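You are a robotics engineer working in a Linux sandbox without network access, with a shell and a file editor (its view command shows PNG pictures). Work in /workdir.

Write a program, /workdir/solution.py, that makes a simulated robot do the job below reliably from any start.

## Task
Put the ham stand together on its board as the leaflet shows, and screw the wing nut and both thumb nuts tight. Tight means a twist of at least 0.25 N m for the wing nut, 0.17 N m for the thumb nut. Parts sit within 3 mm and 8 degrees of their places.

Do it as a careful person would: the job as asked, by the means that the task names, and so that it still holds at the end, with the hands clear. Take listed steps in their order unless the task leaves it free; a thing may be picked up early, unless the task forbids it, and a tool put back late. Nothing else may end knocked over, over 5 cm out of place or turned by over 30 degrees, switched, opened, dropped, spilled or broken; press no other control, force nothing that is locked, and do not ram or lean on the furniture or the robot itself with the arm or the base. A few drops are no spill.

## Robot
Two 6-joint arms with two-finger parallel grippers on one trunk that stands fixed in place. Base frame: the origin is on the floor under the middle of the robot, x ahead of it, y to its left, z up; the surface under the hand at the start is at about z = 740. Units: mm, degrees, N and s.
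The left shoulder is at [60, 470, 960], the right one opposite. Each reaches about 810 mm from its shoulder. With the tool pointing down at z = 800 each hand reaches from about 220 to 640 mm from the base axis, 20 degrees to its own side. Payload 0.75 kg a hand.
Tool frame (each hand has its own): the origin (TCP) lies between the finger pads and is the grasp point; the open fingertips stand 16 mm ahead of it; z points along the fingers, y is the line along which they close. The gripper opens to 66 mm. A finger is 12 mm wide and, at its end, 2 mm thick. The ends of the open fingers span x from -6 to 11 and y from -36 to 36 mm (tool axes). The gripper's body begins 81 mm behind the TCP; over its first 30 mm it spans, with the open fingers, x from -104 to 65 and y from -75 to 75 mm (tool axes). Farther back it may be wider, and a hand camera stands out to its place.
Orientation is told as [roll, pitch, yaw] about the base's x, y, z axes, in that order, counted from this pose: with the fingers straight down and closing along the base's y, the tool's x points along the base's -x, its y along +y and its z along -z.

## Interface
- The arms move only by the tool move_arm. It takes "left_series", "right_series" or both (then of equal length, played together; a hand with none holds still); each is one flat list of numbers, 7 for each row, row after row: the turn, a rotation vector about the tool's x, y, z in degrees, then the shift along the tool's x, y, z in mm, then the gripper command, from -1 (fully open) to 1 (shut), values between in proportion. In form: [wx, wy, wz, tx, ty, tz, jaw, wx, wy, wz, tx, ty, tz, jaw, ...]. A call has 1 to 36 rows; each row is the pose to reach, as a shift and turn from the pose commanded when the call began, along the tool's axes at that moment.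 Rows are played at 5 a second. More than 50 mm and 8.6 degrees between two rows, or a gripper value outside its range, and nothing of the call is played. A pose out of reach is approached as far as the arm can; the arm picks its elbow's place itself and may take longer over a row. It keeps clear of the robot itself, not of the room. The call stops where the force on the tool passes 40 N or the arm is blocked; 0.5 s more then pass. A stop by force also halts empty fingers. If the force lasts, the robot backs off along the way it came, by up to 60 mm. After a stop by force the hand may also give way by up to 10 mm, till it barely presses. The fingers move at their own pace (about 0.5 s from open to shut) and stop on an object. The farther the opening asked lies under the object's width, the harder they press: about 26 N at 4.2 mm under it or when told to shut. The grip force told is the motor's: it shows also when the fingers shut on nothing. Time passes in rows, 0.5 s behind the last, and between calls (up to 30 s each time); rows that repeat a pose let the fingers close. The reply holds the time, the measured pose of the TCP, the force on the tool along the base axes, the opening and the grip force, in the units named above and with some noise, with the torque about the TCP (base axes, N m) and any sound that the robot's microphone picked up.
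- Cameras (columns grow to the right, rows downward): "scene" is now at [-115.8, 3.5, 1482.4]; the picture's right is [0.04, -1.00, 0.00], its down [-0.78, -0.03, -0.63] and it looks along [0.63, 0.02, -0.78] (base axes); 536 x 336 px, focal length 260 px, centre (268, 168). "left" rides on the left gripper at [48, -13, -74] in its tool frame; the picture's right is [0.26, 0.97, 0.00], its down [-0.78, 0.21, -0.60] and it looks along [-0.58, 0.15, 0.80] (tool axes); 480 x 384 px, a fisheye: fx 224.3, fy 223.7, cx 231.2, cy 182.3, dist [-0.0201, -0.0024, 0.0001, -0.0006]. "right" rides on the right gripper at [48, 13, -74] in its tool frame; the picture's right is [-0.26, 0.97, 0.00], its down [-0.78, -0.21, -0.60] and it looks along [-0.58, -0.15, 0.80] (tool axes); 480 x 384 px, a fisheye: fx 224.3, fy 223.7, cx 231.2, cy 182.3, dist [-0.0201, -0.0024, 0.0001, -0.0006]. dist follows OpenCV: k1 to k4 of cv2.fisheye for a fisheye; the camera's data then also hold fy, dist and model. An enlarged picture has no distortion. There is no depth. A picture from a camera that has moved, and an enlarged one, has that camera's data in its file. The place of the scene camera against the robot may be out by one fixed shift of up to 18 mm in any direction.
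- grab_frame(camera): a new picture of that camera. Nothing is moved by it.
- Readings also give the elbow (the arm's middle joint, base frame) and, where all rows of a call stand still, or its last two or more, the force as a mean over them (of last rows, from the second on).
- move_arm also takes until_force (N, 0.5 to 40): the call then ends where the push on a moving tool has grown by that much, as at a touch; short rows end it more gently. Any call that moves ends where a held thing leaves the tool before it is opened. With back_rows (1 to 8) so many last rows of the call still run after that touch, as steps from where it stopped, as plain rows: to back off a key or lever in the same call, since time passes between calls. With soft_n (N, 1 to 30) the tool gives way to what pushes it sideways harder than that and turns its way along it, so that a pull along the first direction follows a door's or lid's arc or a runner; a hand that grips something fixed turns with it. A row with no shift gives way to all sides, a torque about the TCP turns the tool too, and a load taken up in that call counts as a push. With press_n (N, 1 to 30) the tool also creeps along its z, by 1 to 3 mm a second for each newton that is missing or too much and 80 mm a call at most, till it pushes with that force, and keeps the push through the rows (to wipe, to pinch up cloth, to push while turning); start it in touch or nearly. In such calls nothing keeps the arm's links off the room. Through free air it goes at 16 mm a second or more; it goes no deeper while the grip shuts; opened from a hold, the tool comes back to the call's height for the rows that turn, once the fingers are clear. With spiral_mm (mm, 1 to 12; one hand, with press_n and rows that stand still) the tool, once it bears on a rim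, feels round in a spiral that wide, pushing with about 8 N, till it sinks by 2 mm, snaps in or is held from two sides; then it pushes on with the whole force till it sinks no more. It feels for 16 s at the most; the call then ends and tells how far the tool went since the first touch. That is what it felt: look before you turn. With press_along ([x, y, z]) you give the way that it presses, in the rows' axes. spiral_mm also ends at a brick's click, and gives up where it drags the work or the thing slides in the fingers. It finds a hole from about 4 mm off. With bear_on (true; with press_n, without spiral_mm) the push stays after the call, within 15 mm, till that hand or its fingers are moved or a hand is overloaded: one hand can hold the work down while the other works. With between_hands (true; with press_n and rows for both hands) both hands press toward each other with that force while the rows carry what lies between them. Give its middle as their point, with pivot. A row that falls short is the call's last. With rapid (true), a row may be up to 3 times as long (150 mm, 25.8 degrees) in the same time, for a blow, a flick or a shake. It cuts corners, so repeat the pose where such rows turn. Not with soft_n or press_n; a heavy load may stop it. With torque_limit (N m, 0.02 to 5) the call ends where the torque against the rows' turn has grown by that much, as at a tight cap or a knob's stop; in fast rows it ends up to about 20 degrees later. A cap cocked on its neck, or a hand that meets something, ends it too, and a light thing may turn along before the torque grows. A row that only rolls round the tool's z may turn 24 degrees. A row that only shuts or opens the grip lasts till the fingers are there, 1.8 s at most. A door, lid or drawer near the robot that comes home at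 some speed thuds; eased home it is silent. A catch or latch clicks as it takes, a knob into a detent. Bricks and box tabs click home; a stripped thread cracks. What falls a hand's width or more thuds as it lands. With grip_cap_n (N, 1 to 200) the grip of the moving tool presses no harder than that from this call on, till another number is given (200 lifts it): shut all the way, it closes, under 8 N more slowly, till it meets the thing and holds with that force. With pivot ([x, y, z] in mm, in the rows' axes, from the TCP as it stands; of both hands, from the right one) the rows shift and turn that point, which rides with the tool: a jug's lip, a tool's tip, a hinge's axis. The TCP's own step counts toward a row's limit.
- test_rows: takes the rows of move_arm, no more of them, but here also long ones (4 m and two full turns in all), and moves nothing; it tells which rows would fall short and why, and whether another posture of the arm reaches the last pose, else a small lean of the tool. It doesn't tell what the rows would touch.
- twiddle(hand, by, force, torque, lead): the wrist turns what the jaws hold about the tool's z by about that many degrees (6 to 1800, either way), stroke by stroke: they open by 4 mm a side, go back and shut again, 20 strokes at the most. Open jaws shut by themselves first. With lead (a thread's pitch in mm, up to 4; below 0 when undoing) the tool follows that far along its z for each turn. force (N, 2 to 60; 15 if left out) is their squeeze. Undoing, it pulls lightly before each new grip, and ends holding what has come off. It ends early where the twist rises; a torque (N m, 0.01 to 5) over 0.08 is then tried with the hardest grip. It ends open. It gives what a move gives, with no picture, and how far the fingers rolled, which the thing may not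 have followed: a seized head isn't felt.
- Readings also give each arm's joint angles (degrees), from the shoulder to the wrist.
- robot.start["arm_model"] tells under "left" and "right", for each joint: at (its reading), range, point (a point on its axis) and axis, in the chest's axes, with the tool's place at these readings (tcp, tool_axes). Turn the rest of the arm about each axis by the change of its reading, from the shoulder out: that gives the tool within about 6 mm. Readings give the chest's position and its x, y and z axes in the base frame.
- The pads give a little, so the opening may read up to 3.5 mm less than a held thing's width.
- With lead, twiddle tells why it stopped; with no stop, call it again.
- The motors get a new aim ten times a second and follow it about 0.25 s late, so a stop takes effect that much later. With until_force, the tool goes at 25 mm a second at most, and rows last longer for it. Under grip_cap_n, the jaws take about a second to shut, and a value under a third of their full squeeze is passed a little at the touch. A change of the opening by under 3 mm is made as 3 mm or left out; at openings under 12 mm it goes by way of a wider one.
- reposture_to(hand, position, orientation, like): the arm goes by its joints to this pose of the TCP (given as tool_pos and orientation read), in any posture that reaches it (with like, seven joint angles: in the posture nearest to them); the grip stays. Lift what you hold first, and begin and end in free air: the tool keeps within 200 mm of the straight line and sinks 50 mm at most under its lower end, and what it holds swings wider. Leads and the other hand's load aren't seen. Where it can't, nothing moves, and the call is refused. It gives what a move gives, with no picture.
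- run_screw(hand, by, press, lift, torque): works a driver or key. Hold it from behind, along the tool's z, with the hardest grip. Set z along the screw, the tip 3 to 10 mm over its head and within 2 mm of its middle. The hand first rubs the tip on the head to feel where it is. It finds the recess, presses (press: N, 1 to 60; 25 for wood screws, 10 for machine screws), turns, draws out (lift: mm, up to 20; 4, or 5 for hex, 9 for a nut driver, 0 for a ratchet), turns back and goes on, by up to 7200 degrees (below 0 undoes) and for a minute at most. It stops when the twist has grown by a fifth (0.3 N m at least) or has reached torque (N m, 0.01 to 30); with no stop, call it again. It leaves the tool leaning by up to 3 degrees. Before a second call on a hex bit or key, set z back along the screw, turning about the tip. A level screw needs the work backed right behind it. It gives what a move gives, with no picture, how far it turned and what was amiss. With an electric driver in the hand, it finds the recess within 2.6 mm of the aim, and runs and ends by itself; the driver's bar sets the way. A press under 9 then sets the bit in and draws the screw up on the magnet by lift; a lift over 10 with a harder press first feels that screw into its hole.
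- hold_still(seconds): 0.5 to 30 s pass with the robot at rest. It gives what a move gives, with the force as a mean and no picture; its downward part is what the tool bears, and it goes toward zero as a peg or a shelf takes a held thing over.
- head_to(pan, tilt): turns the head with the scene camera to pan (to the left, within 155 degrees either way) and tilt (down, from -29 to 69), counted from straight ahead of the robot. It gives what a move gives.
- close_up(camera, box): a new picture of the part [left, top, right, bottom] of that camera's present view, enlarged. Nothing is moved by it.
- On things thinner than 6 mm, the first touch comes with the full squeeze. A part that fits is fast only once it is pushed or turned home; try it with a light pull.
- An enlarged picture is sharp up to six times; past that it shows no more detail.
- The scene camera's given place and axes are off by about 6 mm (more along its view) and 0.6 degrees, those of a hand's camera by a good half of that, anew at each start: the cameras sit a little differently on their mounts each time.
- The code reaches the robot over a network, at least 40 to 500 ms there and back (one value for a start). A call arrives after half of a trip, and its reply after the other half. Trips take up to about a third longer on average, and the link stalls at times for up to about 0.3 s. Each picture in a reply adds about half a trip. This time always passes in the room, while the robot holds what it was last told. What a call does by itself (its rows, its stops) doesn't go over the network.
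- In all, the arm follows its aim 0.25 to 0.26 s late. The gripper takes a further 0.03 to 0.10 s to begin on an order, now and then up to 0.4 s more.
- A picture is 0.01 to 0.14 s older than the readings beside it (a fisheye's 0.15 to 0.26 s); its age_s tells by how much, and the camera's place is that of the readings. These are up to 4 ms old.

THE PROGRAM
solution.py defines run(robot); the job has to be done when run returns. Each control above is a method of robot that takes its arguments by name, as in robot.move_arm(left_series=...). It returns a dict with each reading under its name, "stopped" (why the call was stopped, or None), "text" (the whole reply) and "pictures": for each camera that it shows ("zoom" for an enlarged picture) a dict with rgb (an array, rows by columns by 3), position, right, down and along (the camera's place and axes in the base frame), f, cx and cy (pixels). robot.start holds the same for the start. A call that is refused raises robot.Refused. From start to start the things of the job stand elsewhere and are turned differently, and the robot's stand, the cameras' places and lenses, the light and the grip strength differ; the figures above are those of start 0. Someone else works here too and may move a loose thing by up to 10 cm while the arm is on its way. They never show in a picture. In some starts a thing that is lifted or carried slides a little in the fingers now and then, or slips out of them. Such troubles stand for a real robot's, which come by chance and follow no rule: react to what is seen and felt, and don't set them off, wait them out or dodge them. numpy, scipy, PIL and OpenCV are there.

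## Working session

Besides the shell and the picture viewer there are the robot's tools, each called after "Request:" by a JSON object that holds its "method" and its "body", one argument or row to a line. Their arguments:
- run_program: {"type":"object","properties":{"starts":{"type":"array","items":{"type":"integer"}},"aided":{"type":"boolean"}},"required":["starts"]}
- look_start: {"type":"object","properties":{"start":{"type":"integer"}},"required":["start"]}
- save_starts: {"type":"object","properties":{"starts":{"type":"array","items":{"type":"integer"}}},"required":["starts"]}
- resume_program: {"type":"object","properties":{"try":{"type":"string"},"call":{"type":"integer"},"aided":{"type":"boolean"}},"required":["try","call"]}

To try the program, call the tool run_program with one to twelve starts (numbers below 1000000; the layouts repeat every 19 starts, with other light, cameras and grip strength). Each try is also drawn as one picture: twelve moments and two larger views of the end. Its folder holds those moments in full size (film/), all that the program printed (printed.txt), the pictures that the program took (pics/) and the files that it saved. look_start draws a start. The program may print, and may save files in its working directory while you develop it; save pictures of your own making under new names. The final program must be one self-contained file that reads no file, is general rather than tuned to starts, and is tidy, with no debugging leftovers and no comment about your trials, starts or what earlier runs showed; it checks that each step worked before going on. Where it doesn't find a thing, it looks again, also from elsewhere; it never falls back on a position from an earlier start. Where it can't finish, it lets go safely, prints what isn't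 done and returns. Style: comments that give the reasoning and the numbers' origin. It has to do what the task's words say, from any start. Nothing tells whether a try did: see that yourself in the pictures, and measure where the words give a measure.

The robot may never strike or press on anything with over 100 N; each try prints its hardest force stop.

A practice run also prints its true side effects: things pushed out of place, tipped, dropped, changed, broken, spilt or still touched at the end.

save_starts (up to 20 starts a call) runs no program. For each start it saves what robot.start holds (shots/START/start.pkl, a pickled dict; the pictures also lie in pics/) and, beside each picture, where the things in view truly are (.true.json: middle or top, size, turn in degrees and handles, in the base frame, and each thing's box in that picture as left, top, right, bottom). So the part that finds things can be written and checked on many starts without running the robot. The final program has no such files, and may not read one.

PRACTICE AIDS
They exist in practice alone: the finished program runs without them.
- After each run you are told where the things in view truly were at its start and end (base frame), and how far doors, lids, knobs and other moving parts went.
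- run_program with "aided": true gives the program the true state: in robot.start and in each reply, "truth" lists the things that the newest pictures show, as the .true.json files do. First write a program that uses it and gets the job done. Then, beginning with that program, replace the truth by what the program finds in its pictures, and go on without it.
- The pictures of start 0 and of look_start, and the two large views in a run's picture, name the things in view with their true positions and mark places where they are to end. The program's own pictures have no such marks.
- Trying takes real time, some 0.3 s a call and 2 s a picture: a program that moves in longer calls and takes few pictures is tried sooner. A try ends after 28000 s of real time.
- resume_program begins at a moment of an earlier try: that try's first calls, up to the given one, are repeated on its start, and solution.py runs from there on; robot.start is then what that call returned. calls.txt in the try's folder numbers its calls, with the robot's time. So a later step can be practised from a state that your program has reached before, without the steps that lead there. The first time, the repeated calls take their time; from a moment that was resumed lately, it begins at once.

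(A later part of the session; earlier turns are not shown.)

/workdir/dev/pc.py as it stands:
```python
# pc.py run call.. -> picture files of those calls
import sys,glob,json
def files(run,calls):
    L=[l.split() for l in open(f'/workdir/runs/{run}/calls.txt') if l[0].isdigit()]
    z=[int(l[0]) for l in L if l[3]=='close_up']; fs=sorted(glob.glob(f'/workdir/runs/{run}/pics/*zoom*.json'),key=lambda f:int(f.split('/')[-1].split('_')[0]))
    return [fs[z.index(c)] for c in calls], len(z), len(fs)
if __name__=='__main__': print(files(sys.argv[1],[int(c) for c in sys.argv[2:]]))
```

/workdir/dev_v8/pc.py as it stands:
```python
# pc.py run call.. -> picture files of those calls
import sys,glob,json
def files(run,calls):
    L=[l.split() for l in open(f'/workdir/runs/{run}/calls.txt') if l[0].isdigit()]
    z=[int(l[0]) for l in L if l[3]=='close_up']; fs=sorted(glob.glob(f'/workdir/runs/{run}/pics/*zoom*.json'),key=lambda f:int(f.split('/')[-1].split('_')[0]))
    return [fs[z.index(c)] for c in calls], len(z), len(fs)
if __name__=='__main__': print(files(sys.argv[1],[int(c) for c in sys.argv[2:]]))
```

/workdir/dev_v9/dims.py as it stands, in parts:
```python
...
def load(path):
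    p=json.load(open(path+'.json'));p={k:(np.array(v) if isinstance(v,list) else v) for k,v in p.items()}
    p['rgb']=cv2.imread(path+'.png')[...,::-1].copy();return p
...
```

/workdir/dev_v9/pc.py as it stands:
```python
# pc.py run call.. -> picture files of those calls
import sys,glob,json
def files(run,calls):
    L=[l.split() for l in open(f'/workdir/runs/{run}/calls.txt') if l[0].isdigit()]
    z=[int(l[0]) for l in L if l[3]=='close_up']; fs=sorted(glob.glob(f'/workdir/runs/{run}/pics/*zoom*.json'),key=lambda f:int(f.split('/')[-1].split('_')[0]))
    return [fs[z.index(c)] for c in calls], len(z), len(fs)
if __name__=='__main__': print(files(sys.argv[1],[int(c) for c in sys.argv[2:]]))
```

```bash
cd /workdir; awk '/fetch clamp bar/{n++} n>=1' runs/043_start147/log.txt | awk '/fetch clamp bar/{buf=""} {buf=buf"\n"$0} END{print buf}' | head -120 | cut -c1-230
```

```text
 566  953.8  1886   fetch clamp bar right lean 0 w 20 cost 3.60 [ 328. -378.  745.] to [ 373. -114.  992.]
 566  953.8  1886     travel right [ 328. -381.  811.] via 1 18
 568  960.2  1892       v308 right 0.88 clamp bar:219:0.88 moved [2.21 0.67]
 569  963.1  1894     arrive right [-0.4  0.9 -0.2] 0.33 2.70
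 570  963.1  1895       v309 right 0.93 clamp bar:213:0.93 moved [0.42 0.12]
 571  966.1  1899     arrive right [1.9 0.1 0.6] 0.15 2.80
 572  968.9  1902     arrive right [-0.2  1.1 -0.5] 0.22 3.40
 573  971.8  1905     arrive right [ 0.5 -0.3  0.3] 0.23 2.70
 574  971.8  1906       v310 right 0.91 clamp bar:196:0.91 moved [0.19 0.07]
 574  971.8  1906     grasp clamp bar miss [ 0.4  -0.74  0.57] 0.23
 575  973.4  1909     width 18.90 of 20 30.60
 577  975.4  1915       v311 right 0.92 clamp bar:120:0.92 moved [0.48 0.39]
 577  975.4  1915       in hand [ 4.4 -0.  18.1] 18.90
 577  975.4  1915   rss 449 159
 577  975.4  1915     travel right [ 412.  -67. 1056.] via 1 18
 581  985.0  1937       v312 right 0.74 board:65:0.67 cradle:76:0.86 dish:24:0.58 upright:15:0.83 arm:68:0.74 wing nut:31:0.63 yoke:82:0.75 moved [6.59 0.46]
 581  985.0  1938       v313 scene 0.85 board:10:0.94 cradle:45:0.82 arm:10:1.00 yoke:168:0.84 moved [1.59 0.12]
 581  985.0  1938       v314 right+scene 0.83 clamp bar:72:0.86 clamp bar:86:0.80 moved [1.18 1.06]
 581  985.0  1938       in hand [ 4.3 -0.1 19.2] 18.90
 581  985.0  1938     travel right [ 379. -114. 1047.] via 1 18
 584  990.1  1949       v315 right 0.73 board:87:0.76 cradle:60:0.76 dish:50:0.58 upright:48:0.88 arm:95:0.79 wing nut:50:0.55 moved [3.22 0.33]
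 584  990.1  1950       v316 scene 0.86 board:13:0.90 arm:31:0.92 yoke:175:0.84 moved [0.25 0.01]
 584  990.1  1950       v317 right+scene 0.82 clamp bar:106:0.86 clamp bar:86:0.78 moved [1.32 1.15]
 584  990.1  1950       in hand [ 4.6  0.  17.9] 18.90
 584  990.1  1950     line up clamp bar [-0.14 -3.98 12.56] miss 5.08 doubt 0.48
 585  993.7  1955     arrive right [ 1.1 -1.1  0.6] 0.47 3.90
 586  995.9  1958     arrive right [ 0.2 -0.6  0.2] 0.43 3.80
 588  995.9  1961       v318 right 0.78 board:78:0.77 cradle:47:0.77 dish:51:0.79 upright:45:0.95 arm:99:0.84 wing nut:53:0.57 moved [0.2  0.04]
 588  995.9  1961       v319 scene 0.86 board:15:0.82 arm:39:0.92 yoke:162:0.86 moved [0.1  0.05]
 588  995.9  1961       v320 right+scene 0.84 clamp bar:106:0.84 clamp bar:85:0.83 moved [0.13 0.05]
 588  995.9  1961       in hand [ 4.5  0.  18. ] 18.90
 588  995.9  1961     line up clamp bar [-0.62 -0.11  2.84] miss 0.73 doubt 0.46
 589  998.6  1966     entered clamp bar [-0.3  -0.25 17.26] of 24 3.10
 591  998.6  1970       v321 right 0.81 board:87:0.77 cradle:45:0.78 dish:53:0.82 upright:51:0.94 arm:102:0.89 wing nut:53:0.58 moved [0.4  0.03]
 591  998.6  1970       v322 scene 0.83 board:18:0.85 arm:49:0.94 wing nut:17:0.26 yoke:157:0.86 moved [0.06 0.01]
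 591  998.6  1970       v323 right+scene 0.84 clamp bar:106:0.84 clamp bar:83:0.85 moved [0.03 0.05]
 591  998.6  1970       in hand [ 4.5  0.  18.1] 18.90
 594 1001.1  1978       v324 right 0.80 board:91:0.78 cradle:38:0.78 dish:55:0.85 upright:55:0.95 arm:107:0.88 wing nut:53:0.51 yoke:20:0.76 moved [0.45 0.08]
 594 1001.1  1979       v325 scene 0.83 board:32:0.87 arm:74:0.94 wing nut:50:0.54 yoke:162:0.86 moved [0.12 0.04]
 594 1001.1  1979       v326 right+scene 0.82 clamp bar:103:0.81 clamp bar:81:0.84 moved [0.16 0.04]
 594 1001.1  1979       in hand [ 4.5  0.  17.9] 18.90
 594 1001.1  1979     lowered clamp bar [-0.66 -0.43  6.96] [ 0.29 -0.05 -0.09] 2.90
 595 1003.6  1984     touch 9.96 6.70 5.00
 596 1004.5  1987     touch 12.96 6.75 6.10
 598 1004.5  1990       v327 right 0.81 board:90:0.79 cradle:37:0.79 dish:55:0.85 upright:58:0.89 arm:111:0.86 wing nut:53:0.54 yoke:28:0.92 moved [0.4  0.03]
 598 1004.5  1991       v328 scene 0.81 board:33:0.92 arm:82:0.96 wing nut:63:0.55 yoke:152:0.82 moved [0.09 0.01]
 598 1004.5  1991       v329 right+scene 0.82 clamp bar:100:0.77 clamp bar:80:0.89 moved [0.09 0.08]
 598 1004.5  1991       in hand [ 4.4  0.  18. ] 18.90
 598 1004.5  1991     down clamp bar [-0.64  0.13  0.09] [-0.41  0.04  0.05] 6.10
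 602 1009.8  2004       v330 right 0.83 board:117:0.82 cradle:26:0.74 dish:69:0.93 upright:80:0.87 arm:139:0.86 wing nut:66:0.50 yoke:28:0.82 clamp bar:162:0.89 moved [0.8  0.06]
 602 1009.8  2004       v331 right 0.89 clamp bar:159:0.89 moved [0.01 0.05]
 603 1009.8  2006       v332 scene 0.84 board:34:0.90 dish:22:1.00 arm:88:0.95 wing nut:75:0.60 yoke:163:0.84 clamp bar:124:0.88 moved [0.03 0.01]
 603 1009.8  2006       v333 scene 0.89 clamp bar:124:0.89 moved [0.07 0.13]
 603 1009.8  2006   fitted clamp bar [ 0.05 -0.3  -0.11] [-1.03 -0.15  0.03]
 604 1009.8  2008   TRUTH board [421.0, -44.0, 844.0] 56.00
 604 1009.8  2008   TRUTH hip cradle [149.8  -0.3  49. ] 0.00 {'tilt': 0, 'foot_top_z': [770.0, 808.0]}
 604 1009.8  2008   TRUTH drip dish [-9.7 -1.7 40. ] -61.00 {'tilt': 0, 'foot_top_z': [770.0, 790.0]}
 604 1009.8  2008   TRUTH dark upright [-165.    -0.3  106. ] 0.00 {'tilt': 0, 'foot_top_z': [770.0, 922.0]}
 604 1009.8  2008   TRUTH stand arm [-150.    -1.1  180. ] 0.00 {'tilt': 0, 'foot_top_z': [910.0, 930.0]}
 604 1009.8  2008   TRUTH hoof yoke [-79.3  -0.4 224. ] -2.00 {'tilt': 0, 'foot_top_z': [912.0, 1016.0]}
 604 1009.8  2008   TRUTH clamp bar [-79.3  -0.4 258. ] 88.00 {'tilt': 0, 'foot_top_z': [992.0, 1004.0]}
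 604 1009.8  2008   TRUTH wing nut [-164.5   -1.2  200. ] 87.00 {'tilt': 0, 'foot_top_z': [930.0, 950.0]}
 604 1009.8  2008   checkpoint s8a 604
 604 1009.8  2008   rss 449 170
 605 1009.8  2009   TRUTH board [421.0, -44.0, 844.0] 56.00
 605 1009.8  2009   TRUTH hip cradle [149.8  -0.3  49. ] 0.00 {'tilt': 0, 'foot_top_z': [770.0, 808.0]}
 605 1009.8  2009   TRUTH drip dish [-9.7 -1.7 40. ] -61.00 {'tilt': 0, 'foot_top_z': [770.0, 790.0]}
 605 1009.8  2009   TRUTH dark upright [-165.    -0.3  106. ] 0.00 {'tilt': 0, 'foot_top_z': [770.0, 922.0]}
 605 1009.8  2009   TRUTH stand arm [-150.    -1.1  180. ] 0.00 {'tilt': 0, 'foot_top_z': [910.0, 930.0]}
 605 1009.8  2009   TRUTH hoof yoke [-79.3  -0.4 224. ] -2.00 {'tilt': 0, 'foot_top_z': [912.0, 1016.0]}
 605 1009.8  2009   TRUTH clamp bar [-79.3  -0.4 258. ] 88.00 {'tilt': 0, 'foot_top_z': [992.0, 1004.0]}
 605 1009.8  2009   TRUTH wing nut [-164.5   -1.2  200. ] 87.00 {'tilt': 0, 'foot_top_z': [930.0, 950.0]}
 605 1009.8  2009   checkpoint s8 605
 605 1009.8  2009   rss 449 170
 605 1009.8  2010   fetch thumb nut right lean 0 w 24 cost 2.70 [ 386. -487.  746.] to [ 345.  -92. 1004.]
 605 1009.8  2010     travel right [ 388. -488.  812.] via 2 18
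 607 1018.1  2019       v334 right 0.98 thumb nut:310:0.98 moved [2.01 0.24]
 608 1021.0  2022     arrive right [0.1 0.3 1.2] 0.34 2.00
 609 1021.0  2023       v335 right 0.98 thumb nut:310:0.98 moved [0.35 0.04]
 610 1024.0  2026     arrive right [0.2 0.2 0.5] 0.07 3.40
 611 1024.0  2028       v336 right 0.99 thumb nut:311:0.99 moved [0.83 0.12]
 611 1024.0  2028     grasp thumb nut miss [ 0.05 -0.66  0.79] 0.02
 612 1025.7  2030     width 22.30 of 24 30.80
 614 1027.7  2036       v337 right 0.96 thumb nut:172:0.96 moved [0.46 0.27]
 614 1027.7  2036       in hand [ 2.1  0.1 18.9] 22.30
 614 1027.7  2036   rss 449 170
 614 1027.7  2036     travel right [ 343.  -90. 1047.] via 1 18
 618 1039.5  2059       v338 right 0.77 board:65:0.84 dish:61:0.92 arm:84:0.80 wing nut:68:0.56 yoke:64:0.83 clamp bar:95:0.68 moved [0.85 0.07]
 618 1039.5  2059       v339 scene 0.79 board:42:0.95 cradle:29:0.74 dish:59:0.92 arm:122:0.95 wing nut:94:0.59 yoke:134:0.71 clamp bar:58:0.77 moved [0.63 0.03]
 618 1039.5  2059       v340 right+scene 0.99 thumb nut:93:0.99 moved [1.24 2.29]
 618 1039.5  2059       in hand [ 2.5  0.1 20.1] 22.10
 618 1039.5  2059     line up thumb nut [-0.16 -1.93  5.01] miss 2.54 doubt 0.62
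 619 1044.2  2066     arrive right [ 1.1 -1.1 -2.1] 0.77 3.10
 620 1046.5  2069     arrive right [ 0.8 -1.1 -0.3] 0.36 3.40
 621 1048.7  2072     arrive right [ 1.1 -0.2 -0.3] 0.46 3.50
 622 1050.9  2076     arrive right [-0.8 -0.9  0.1] 0.20 3.60
 624 1050.9  2078       v341 right 0.79 board:72:0.83 dish:46:0.95 arm:81:0.78 wing nut:66:0.55 yoke:59:0.91 clamp bar:105:0.80 moved [0.17 0.09]
 624 1050.9  2079       v342 scene 0.79 board:43:0.93 cradle:29:0.74 dish:66:0.86 arm:126:0.94 wing nut:94:0.59 yoke:137:0.73 clamp bar:62:0.79 moved [0.03 0.01]
 624 1050.9  2079       v343 right+scene 0.94 thumb nut:92:0.96 thumb nut:20:0.84 moved [1.66 0.42]
 624 1050.9  2079       in hand [ 1.7 -0.1 21.5] 22.10
 624 1050.9  2079     line up thumb nut [-0.73  1.36  1.34] miss 1.75 doubt 0.42
 625 1054.5  2085     arrive right [ 0.4  0.4 -1.3] 0.30 2.20
 626 1056.8  2089     arrive right [ 0.2  0.2 -0.1] 0.12 3.50
 628 1056.8  2092       v344 right 0.83 board:67:0.91 dish:45:0.92 arm:94:0.73 wing nut:64:0.55 yoke:63:0.89 clamp bar:102:0.95 moved [0.08 0.07]
 628 1056.8  2092       v345 scene 0.81 board:43:0.93 cradle:29:0.71 dish:66:0.87 arm:125:0.95 wing nut:94:0.60 yoke:138:0.80 clamp bar:66:0.77 moved [0.08 0.02]
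 628 1056.8  2093       v346 right+scene 0.98 thumb nut:92:0.98 thumb nut:29:0.99 moved [0.06 0.1 ]
 628 1056.8  2093       in hand [ 1.7 -0.1 21.6] 22.10
 628 1056.8  2093     line up thumb nut [ 0.25 -0.22  2.69] miss 0.45 doubt 0.39
 629 1059.7  2099     entered thumb nut [0.38 0.5  6.19] of 12 4.20
 631 1059.7  2102       v347 right 0.85 board:65:0.90 dish:47:0.95 arm:90:0.73 wing nut:52:0.51 yoke:67:0.96 clamp bar:98:0.98 moved [0.25 0.07]
 631 1059.7  2103       v348 scene 0.83 board:47:0.92 cradle:48:0.73 dish:73:0.92 arm:128:0.95 wing nut:91:0.55 yoke:128:0.82 clamp bar:45:0.89 moved [0.06 0.01]
 631 1059.7  2104       v349 right+scene 0.96 thumb nut:92:0.95 thumb nut:19:0.99 moved [0.14 0.95]
 631 1059.7  2104       in hand [ 1.6 -0.1 21.6] 22.10
 632 1062.3  2112     touch 4.14 0.02 6.10
 634 1062.3  2116       v350 right 0.85 board:67:0.87 dish:47:0.94 upright:10:0.93 arm:83:0.74 wing nut:49:0.56 yoke:66:0.93 clamp bar:101:0.97 moved [0.11 0.06]
 634 1062.3  2116       v351 scene 0.84 board:46:0.94 cradle:37:0.75 dish:73:0.91 arm:130:0.96 wing nut:91:0.59 yoke:125:0.80 clamp bar:44:0.91 moved [0.12 0.  ]
 634 1062.3  2116       v352 right+scene 0.96 thumb nut:92:0.96 thumb nut:17:1.00 moved [0.04 0.32]
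 634 1062.3  2116       in hand [ 1.5 -0.1 21.7] 22.10
 634 1062.3  2116     down thumb nut [-0.33  0.35  6.12] [ 1.28 -0.46  0.06] 6.10
```

```bash
cd /workdir/dev; cat e_hand.py
```

```text
# ---------------------------------------------------------------------------
# The arms. Link lengths and limits are those of robot.start["arm_model"].
# ---------------------------------------------------------------------------
AXES = np.array([(0, 0, 1), (0, 1, 0), (0, 1, 0), (1, 0, 0), (0, 1, 0), (1, 0, 0)], float)
LINKS = np.array([(0, 0, 0), (0, 0, 0), (59.55, 0, 300), (200, 0, 0), (100, 0, 0), (104.7, 0, 0)])
FLANGE_TO_TCP = pose((95.05, 0, 0), rot((0, 90 * DEG, 0)))
UPPER_ARM, FOREARM, WRIST_TO_TCP = norm(LINKS[2]), 300.0, 199.75
# Kept off the stops, off the stretched elbow (-79) and off the straight wrist (0).
LOWEST, HIGHEST = np.radians([(-120, -95, -62, -150, 12, -170), (120, 64, 82, 150, 120, 170)])
DOWN = np.diag([-1.0, 1.0, -1.0])   # the tool's axes at orientation [0, 0, 0]
FULL_OPENING, FINGERTIP = 66.0, 15.6
PAD_X = 3.5     # the middle of the fingertips lies so far off the tool's z axis
# Measured by moving each joint to and fro: it stops short of its aim by FRICTION
# and hangs beyond it by SAG.
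FRICTION = np.radians([0.28, 0.58, 0.38, 0.13, 0.1, 0.27])
SAG = np.radians([0.0, 0.35, 0.1, 0.0, 0.1, 0.0])
WIND_BACK = np.radians([0.6, 0.8, 0.7, 0.8, 0.8, 1.2])     # enough to take up each joint's slack
JOINT_PACE = np.radians([3.5, 3.5, 3.5, 6, 6, 7])          # in one row of a free move


def chain(shoulder, q):
    """The frames of the six links, then the tool's."""
    frames = [pose(shoulder)]
    for axis, link, angle in zip(AXES, LINKS, q):
        frames.append(frames[-1] @ pose(link, rot(axis * angle)))
    return frames[1:] + [frames[-1] @ FLANGE_TO_TCP]


def joint_angles(shoulder, T):
    """The joint angles for a tool pose, elbow up. Out of reach gives the stretched arm."""
    wrist = T[:3, 3] - WRIST_TO_TCP * T[:3, 2] - shoulder
    d, offset = norm(wrist), np.arctan2(LINKS[2, 0], LINKS[2, 2])
    at_shoulder = np.arccos(np.clip((UPPER_ARM ** 2 + d ** 2 - FOREARM ** 2) / (2 * UPPER_ARM * d), -1, 1))
    at_elbow = np.arccos(np.clip((UPPER_ARM ** 2 + FOREARM ** 2 - d ** 2) / (2 * UPPER_ARM * FOREARM), -1, 1))
    q0 = np.arctan2(wrist[1], wrist[0])
    q1 = np.pi / 2 - np.arctan2(wrist[2], norm(wrist[:2])) - at_shoulder - offset
    q2 = np.pi / 2 + offset - at_elbow
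    M = (rot(UP * q0) @ rot((0, q1 + q2, 0))).T @ T[:3, :3] @ FLANGE_TO_TCP[:3, :3].T
    return np.array([q0, q1, q2, np.arctan2(M[1, 0], -M[2, 0]), np.arccos(np.clip(M[0, 0], -1, 1)),
                     np.arctan2(M[0, 1], M[0, 2])])


def joint_margin(q):
    return min((q - LOWEST).min(), (HIGHEST - q).min())


def joint_line(start, goal, fineness=1):
    n = int(fineness * (abs(goal - start) / JOINT_PACE).max()) + 1
    return [start + (goal - start) * (k + 1) / n for k in range(n)]


def finger_corners(opening, side, depths):
    """A finger is a wedge; these slopes were fitted to its outline in the hand's camera."""
    return [(x, side * (opening / 2 + y), FINGERTIP - d)
            for d in depths for x in (-1.3 - 0.34 * d, 9.0 + 0.185 * d) for y in (0.088 * d - 0.06, 1.21 + 0.467 * d)]


def fingertips_shape(opening):
    s = Shape()
    for side in (-1, 1):
        corners = finger_corners(opening, side, (0, 24))
        s.solid(corners)
        for a, b in ((0, 2), (2, 3), (0, 4), (3, 7)):   # the edges of its outline
            s.line(corners[a], corners[b], 0.15)
    return s


# The gripper's body as boxes in the tool's axes: rail, hand camera, bracket, motor.
GRIPPER_BOXES = (((-34, 34), (-75, 75), (-120, -81)), ((34, 62), (-26, 26), (-125, -62)),
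                 ((-104, -34), (-28, 28), (-150, -81)), ((-30, 30), (-30, 30), (-200, -120)))


def gripper_shape(opening):
    s = Shape()
    for side in (-1, 1):
        s.solid(finger_corners(opening, side, (0, 55)))
        s.box((-18, 18), side * (opening / 2 + np.array([0, 28])), (-81, FINGERTIP - 55))
    for box in GRIPPER_BOXES[:1] + GRIPPER_BOXES[2:]:
        s.box(*box)
    return s


class Trouble(Exception):
    """A step didn't work out; it may on another try."""


class Stopped(Trouble):
    """A move ended early: the arm met something, or lost what it held."""


class Hand:
    """An arm as a frame of the belief. Its states are the errors of its joint readings:
    a fixed offset, a give under its own weight, and a rest that changes as it moves."""
    OFFSET = np.radians([1.5, 0.8, 0.8, 3.2, 2.2, 3.0])
    GIVE = np.radians([0.4, 0.4])
    REST = np.radians([0.1, 0.1, 0.12, 0.25, 0.25, 0.3])

    def __init__(self, robot, belief, side):
        self.robot, self.side, self.sign = robot, side, 1 if side == "left" else -1
        start = robot.start
        self.shoulder = np.add(start["chest position"], start["arm_model"][side]["point"][1])
        self.value, self.q, self.known_pose = np.zeros(14), None, (None, None)
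        belief.enrol(self, np.r_[self.OFFSET, self.GIVE, self.REST])
        self.read(start)
        # The errors turn the tool by degrees, but shift the fingertips by some millimetres only.
        belief.measure(motion_of(self.T[:3, 3]) @ self.jacobian(), np.zeros(3), (7, 7, 4))
        self.aim, self.way = self.reading, np.zeros(6)
        self.opening, self.shut = FULL_OPENING, False
        self.held, self.transfer = None, None
        self.trusted = False    # whether its errors have been learnt, with no cause for doubt since
        self.shunned = []       # tool poses at which a grip went wrong
        self.mount = inv(self.reading) @ camera_pose(start["pictures"][side])
        self.camera = Frame(belief, self.mount, spread(2.5, 3.4, 0.35, 0.35), parent=self)
        self.fingers, self.gripper = (Frame(belief, np.eye(4), np.zeros(6), parent=self) for _ in range(2))
        self.lens = View(start["pictures"][side], self.camera)

    def nudge(self, d):
        self.value = self.value + d

    def mistrust(self, share):
        self.belief.fade(self.at[:6], 1.0, share * self.OFFSET)

    def error_basis(self, q):
        """How the joints' errors follow from the states; the give goes with each lever."""
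        fore = np.cos(q[1] + q[2])
        levers = np.zeros((6, 2))
        levers[1, 0], levers[2, 1] = 0.6 * fore + 0.8 * np.sin(q[1] + 0.2), fore
        return np.c_[np.eye(6), levers, np.eye(6)]

    @property
    def true_q(self):
        return self.q + self.error_basis(self.q) @ self.value

    @property
    def T(self):
        key = (self.q.tobytes(), self.value.tobytes())
        if key != self.known_pose[0]:
            self.known_pose = key, chain(self.shoulder, self.true_q)[-1]
        return self.known_pose[1]

    def jacobian(self):
        frames = chain(self.shoulder, self.true_q)
        turns = np.array([F[:3, :3] @ axis for F, axis in zip(frames, AXES)])
        twists = np.c_[np.cross([F[:3, 3] for F in frames[:6]], turns), turns].T
        J = np.zeros((6, len(self.belief.cov)))
        J[:, self.at] = twists @ self.error_basis(self.q)
        return J

    def joints_for(self, T):
        """What the joints will read when the tool truly is at T."""
        q = joint_angles(self.shoulder, T)
        return q - self.error_basis(q) @ self.value

    def read(self, reply):
        turn = Rotation.from_euler("xyz", reply[self.side + "_orientation"], degrees=True).as_matrix()
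        self.width, self.upthrust = reply[self.side + "_grip_width"], reply[self.side + "_ft_force"][2]
        self.take_reading(pose(reply[self.side + "_tool_pos"], turn @ DOWN))
        self.twist = -self.reading[:3, 2] @ reply[self.side + "_wrist_torque"]     # against a forward roll

    def take_reading(self, T):
        q = joint_angles(self.shoulder, T)
        if self.q is not None:      # the rest is new after a move of some 30 degrees
            keep = np.exp(-(abs(q - self.q) + 0.3 * abs(q - self.q).max()) / (30 * DEG))
            self.belief.fade(self.at[8:], keep, self.REST * np.sqrt(1 - keep ** 2))
            self.value = np.r_[self.value[:8], self.value[8:] * keep]
        self.reading, self.q = T, q

    def bodies(self):
        """What of this arm may hide things from a camera."""
        frames, forearm = chain(self.shoulder, self.true_q), Shape()
        forearm.box((-30, 320), (-32, 32), (-32, 32))
        self.gripper.shape, self.gripper.veil = gripper_shape(self.width), 1.5
        return [self.gripper, Body(frames[2], forearm, 5.0)]

    # --- Motion. The robot doesn't tell its aim, so it is tracked here. ---
    def aims_along(self, path):
        """Aims that lead each joint by its friction, in the way that it moves."""
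        aims, last = [], self.q
        for q in path:
            moving = abs(q - last) > 0.1 * DEG
            self.way, last = np.where(moving, np.sign(q - last), self.way), np.where(moving, q, last)
            aims.append(chain(self.shoulder, q + self.way * FRICTION - SAG)[-1])
        return aims

    def downward(self, T):
        """The way that each joint turns as the tool sinks from this pose."""
        return np.where(self.joints_for(shifted(T, -UP)) >= self.joints_for(T), 1.0, -1.0)

    def aim_at_rest(self, way):
        """The aim that has just brought the joints here, each in this way."""
        return chain(self.shoulder, self.q + way * FRICTION - SAG)[-1]

    def rows_through(self, aims, pace):
        """Fill in rows so that none is longer than pace mm or pace / 5 degrees."""
        rows, last = [], self.aim
        for aim in aims:
            mm, degrees = gap(last, aim)
            n = int(max(mm / pace, degrees / min(8.0, 1 + pace / 5))) + 1
            rows += [between(last, aim, (k + 1) / n) for k in range(n)]
            last = aim
        return rows

    @property
    def jaw(self):
        return 1.0 if self.shut else 1 - 2 * self.opening / FULL_OPENING

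    def series(self, rows):
        steps = [inv(self.aim) @ row for row in rows]
        return [float(x) for D in steps for x in (*rotvec(D) / DEG, *D[:3, 3], self.jaw)]

    def account(self, reply, aim):
        """Take in the reply to a move toward this aim; a stop puts the aim where the tool is."""
        self.read(reply)
        self.aim = self.reading if reply["stopped"] else aim
        if reply["stopped"]:
            self.way = np.zeros(6)

    def anchor(self, share=1.0):
        """At rest in free air the aim leads the reading by the friction: let the tracked aim
        agree with that. Whatever a move fell short by is thus made up for in the next."""
        self.aim = between(self.aim, self.aim_at_rest(self.way), share)

    def play(self, aims, pace=30.0, **options):
        return play_together({self: aims}, pace, **options)

    def work_jaws(self, shut):
        self.shut = shut
        try:
            self.play([self.aim] * 2)
        except Stopped:     # a stop halts the fingers, too
            self.play([self.aim] * 2)

    def grip(self):
        self.work_jaws(True)

    def release(self):
        self.work_jaws(False)

    def relax(self):
        """Aim at where the tool is, with no lead: it then pushes on nothing and stays put."""
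        self.way = np.zeros(6)
        self.play(self.aims_along([self.q]))

    def roll(self, degrees, pace=23.0, shift=(0, 0, 0), pivot=0.0, **options):
        """Shift the aim, then turn the tool by pace degrees in a row, about a line that lies
        pivot mm off its z axis. Returns whether the call ended at the torque limit."""
        turns = np.linspace(0, degrees, int(abs(degrees) / pace) + 2)
        first = pose(self.aim[:3, :3].T @ shift)
        steps = [(turn, first @ flat(pivot, yaw=turn * DEG) @ flat(-pivot)) for turn in (*turns, degrees)]
        series = [float(x) for turn, D in steps for x in (0, 0, turn, *D[:3, 3], self.jaw)]
        reply = self.robot.move_arm(**{self.side + "_series": series}, **options)
        self.account(reply, self.aim @ steps[-1][1])
        note("roll", round(degrees), "q5", self.q[5] / DEG, "at", self.T[:3, 3], "F", reply[self.side + "_ft_force"], "M", reply[self.side + "_wrist_torque"], "w", self.width, reply[self.side + "_finger_force"], level=2)  # DEV
        if reply["stopped"]:
            self.relax()
        return "torque" in (reply["stopped"] or "")

    def follow(self, way):
        """Go through these true joint angles, halting at each so as not to cut the corner."""
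        path = [q for a, b in zip(way, way[1:]) for q in joint_line(a, b) + [b]]
        self.play(self.aims_along([q - self.error_basis(q) @ self.value for q in path + path[-1:]]), 48.0)
        self.anchor()

    def line(self, start, goal, step):
        n = int(max(gap(start, goal)[0] / step, gap(start, goal)[1] / 5)) + 1
        return [self.joints_for(between(start, goal, (k + 1) / n)) for k in range(n)]

    def glide(self, goal, pace=15.0, start=None, **options):
        """Move the tool along a straight line."""
        path = self.line(self.T if start is None else start, goal, 0.9 * pace)
        return self.play(self.aims_along(path), pace, **options)

    def sink(self, depth, pace, **options):
        """Lower the aim straight down. No joint is led anew, so none jumps sideways."""
        return self.play([shifted(self.aim, UP * -depth)], pace, **options)

    def touch_down(self, height):
        """Sink by about height, until the tool trails its aim by 3.5 mm: a push of some 5 N.
        After a lift the aim first has to cross the joints' friction, which is no touch."""
        start = self.T[2, 3] + np.clip(self.aim[2, 3] - self.aim_at_rest(self.downward(self.T))[2, 3], 0, 8)
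        aimed = 0.0
        for step in [start - self.T[2, 3] + height + 3.0] + [3.0] * 6:
            self.sink(step, 4.0)
            aimed += step
            note("touch", aimed, start - self.T[2, 3], self.upthrust, level=2)  # DEV
            if aimed - (start - self.T[2, 3]) > 3.5:
                return
        raise Trouble("nothing met the hand on its way down")

    def lift(self, height):
        self.glide(shifted(self.T, UP * height), 8.0)
        self.anchor()

    def arrive(self, goal, rise=0.0, tolerance=0.6, tries=4):
        """Come down to a pose exactly, from rise mm above it.

        Friction leaves a plain move some millimetres off, but the same approach repeats to
        half a millimetre if every joint comes from the same side. So the joints are wound
        back, the approach is rehearsed, and what it missed by is added to the next."""
        top, way = shifted(goal, UP * rise), self.downward(goal)
        for attempt in range(tries):
            over = self.joints_for(top)
            path = self.line(self.T, top, 12)[:-1] if gap(self.T, top)[0] > 12 else []
            path += [over - way * WIND_BACK * share for share in (1, 1, 0.67, 0.33, 0)]
            aims = self.aims_along(path + (self.line(top, goal, 6) if rise else []))
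            self.play(aims + aims[-1:], 20.0)
            if self.T[2, 3] - goal[2, 3] > 3 and self.upthrust > 9:     # in free air it reads under 5 N
                raise Stopped("something is in the way")
            miss = self.miss(goal)
            self.anchor(1.0 if miss > 2 else 0.5)   # half of a small miss is mere scatter
            note("arrive", self.side, (self.T[:3, 3] - goal[:3, 3]).round(1), round(gap(self.T, goal)[1], 2), self.upthrust, level=2)  # DEV
            if miss < tolerance:
                break
        return miss

    def miss(self, goal):
        """How far the fingertips, or the underside of what they hold, are off their place. Less
        counts where the jaws will centre a thing anyway, and in the height of a part over its pins."""
        point = self.held.value[:3, 3] if self.held else UP * FINGERTIP
        off = carry(self.T, point) - carry(goal, point)
        off = off * (1, 1, 0.3) if self.held else off @ goal[:3, :3] * (1, 0.6, 0.8)
        return norm(off) + 0.2 * gap(self.T, goal)[1]


def play_together(aims, pace, **options):
    """Play the hands' aims, in as many calls as it takes. Returns the last reply."""
    rows = {hand: hand.rows_through(poses, pace) for hand, poses in aims.items()}
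    count = max(map(len, rows.values()))
    rows = {hand: r + r[-1:] * (count - len(r)) for hand, r in rows.items()}
    done = 0
    while done < count:
        n = 1   # a call has 36 rows at most, and its turns must stay under a half turn
        while n < min(36, count - done) and all(gap(h.aim, r[done + n])[1] < 165 for h, r in rows.items()):
            n += 1
        series = {hand.side + "_series": hand.series(r[done:done + n]) for hand, r in rows.items()}
        reply = next(iter(aims)).robot.move_arm(**series, **options)
        done += n
        for hand, r in rows.items():
            hand.account(reply, r[done - 1])
        if reply["stopped"]:
            raise Stopped(reply["stopped"])
    return reply
```

```bash
cd /workdir; ls runs/042_start147/pics | sed 's/^[0-9]*_//' | sort | uniq -c; python3 - <<'EOF'
import sys,json
sys.path.insert(0,'dev')
import pc,numpy as np
L=[l.split() for l in open('runs/042_start147/calls.txt') if l[0].isdigit()]
z=[int(l[0]) for l in L if l[3]=='close_up']
fs=pc.files('042_start147',z)[0]
out=[]
for c,f in zip(z,fs):
    if 440<c<560 or c>1050:
        d=json.load(open(f)); p=np.array(d['position'])
        out.append(f"{c}:{'S' if p[2]>1400 else p.round().astype(int).tolist()}")
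print(' '.join(out)); print(d)
EOF
tail -5 runs/042_start147/calls.txt; grep -E "checkpoint" runs/043_start147/log.txt | awk '{printf "%s:%s ",$5,$6}'
```

```text
      1 left.json
      1 left.png
      1 right.json
      1 right.png
      9 scene.json
      9 scene.png
    506 zoom.json
    506 zoom.png
444:[324, -226, 1024] 450:[326, -226, 1024] 457:[338, -222, 1024] 459:[353, -215, 1026] 466:[330, -227, 1062] 469:[405, -347, 994] 471:[404, -349, 963] 474:[405, -351, 889] 477:[404, -351, 921] 479:[352, -94, 1086] 480:S 484:[354, -94, 1082] 485:S 487:[355, -93, 1070] 488:S 491:[355, -93, 1060] 492:S 496:[354, -93, 1151] 497:S 499:[349, -326, 890] 501:[347, -331, 859] 503:[347, -332, 840] 506:[347, -332, 875] 509:[363, -191, 1126] 510:S 512:[399, -143, 1120] 513:S 516:[397, -142, 1111] 517:S 519:[397, -142, 1102] 520:S 522:[397, -142, 1093] 523:S 526:[398, -143, 1085] 527:S 531:[397, -144, 1115] 532:S 535:[342, -468, 887] 537:[341, -472, 854] 540:[341, -472, 838] 543:[341, -471, 871] 546:[384, -103, 1117] 547:S 551:[386, -102, 1111] 552:S 554:[385, -102, 1111] 555:S 557:[382, -103, 1110] 558:S 1054:[350, -514, 872] 1061:[350, -518, 869] 1063:S 1064:S 1065:S 1066:S 1067:S 1068:S
{'position': [-117.1, 0.1, 1480.8], 'right': [0.0002, -1.0, 0.0], 'down': [-0.7872, -0.0001, -0.6167], 'along': [0.6167, 0.0001, -0.7872], 'f': 1434.9, 'cx': 47.1, 'cy': 347.6, 'age_s': 0.054}
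1064 1922.2 s close_up
1065 1923.1 s close_up
1066 1924.0 s close_up
1067 1924.8 s close_up
1068 1925.6 s close_up
s1:50 s2a:151 s2:152 s3a:195 s3:196 s4a:253 s4:254 t265:265 s5a:343 s5:344 s6a:418 s6:522 s7a:565 s7:566 s8a:604 s8:605 s9a:641 s9:746 s10a:778 s10:878 
```

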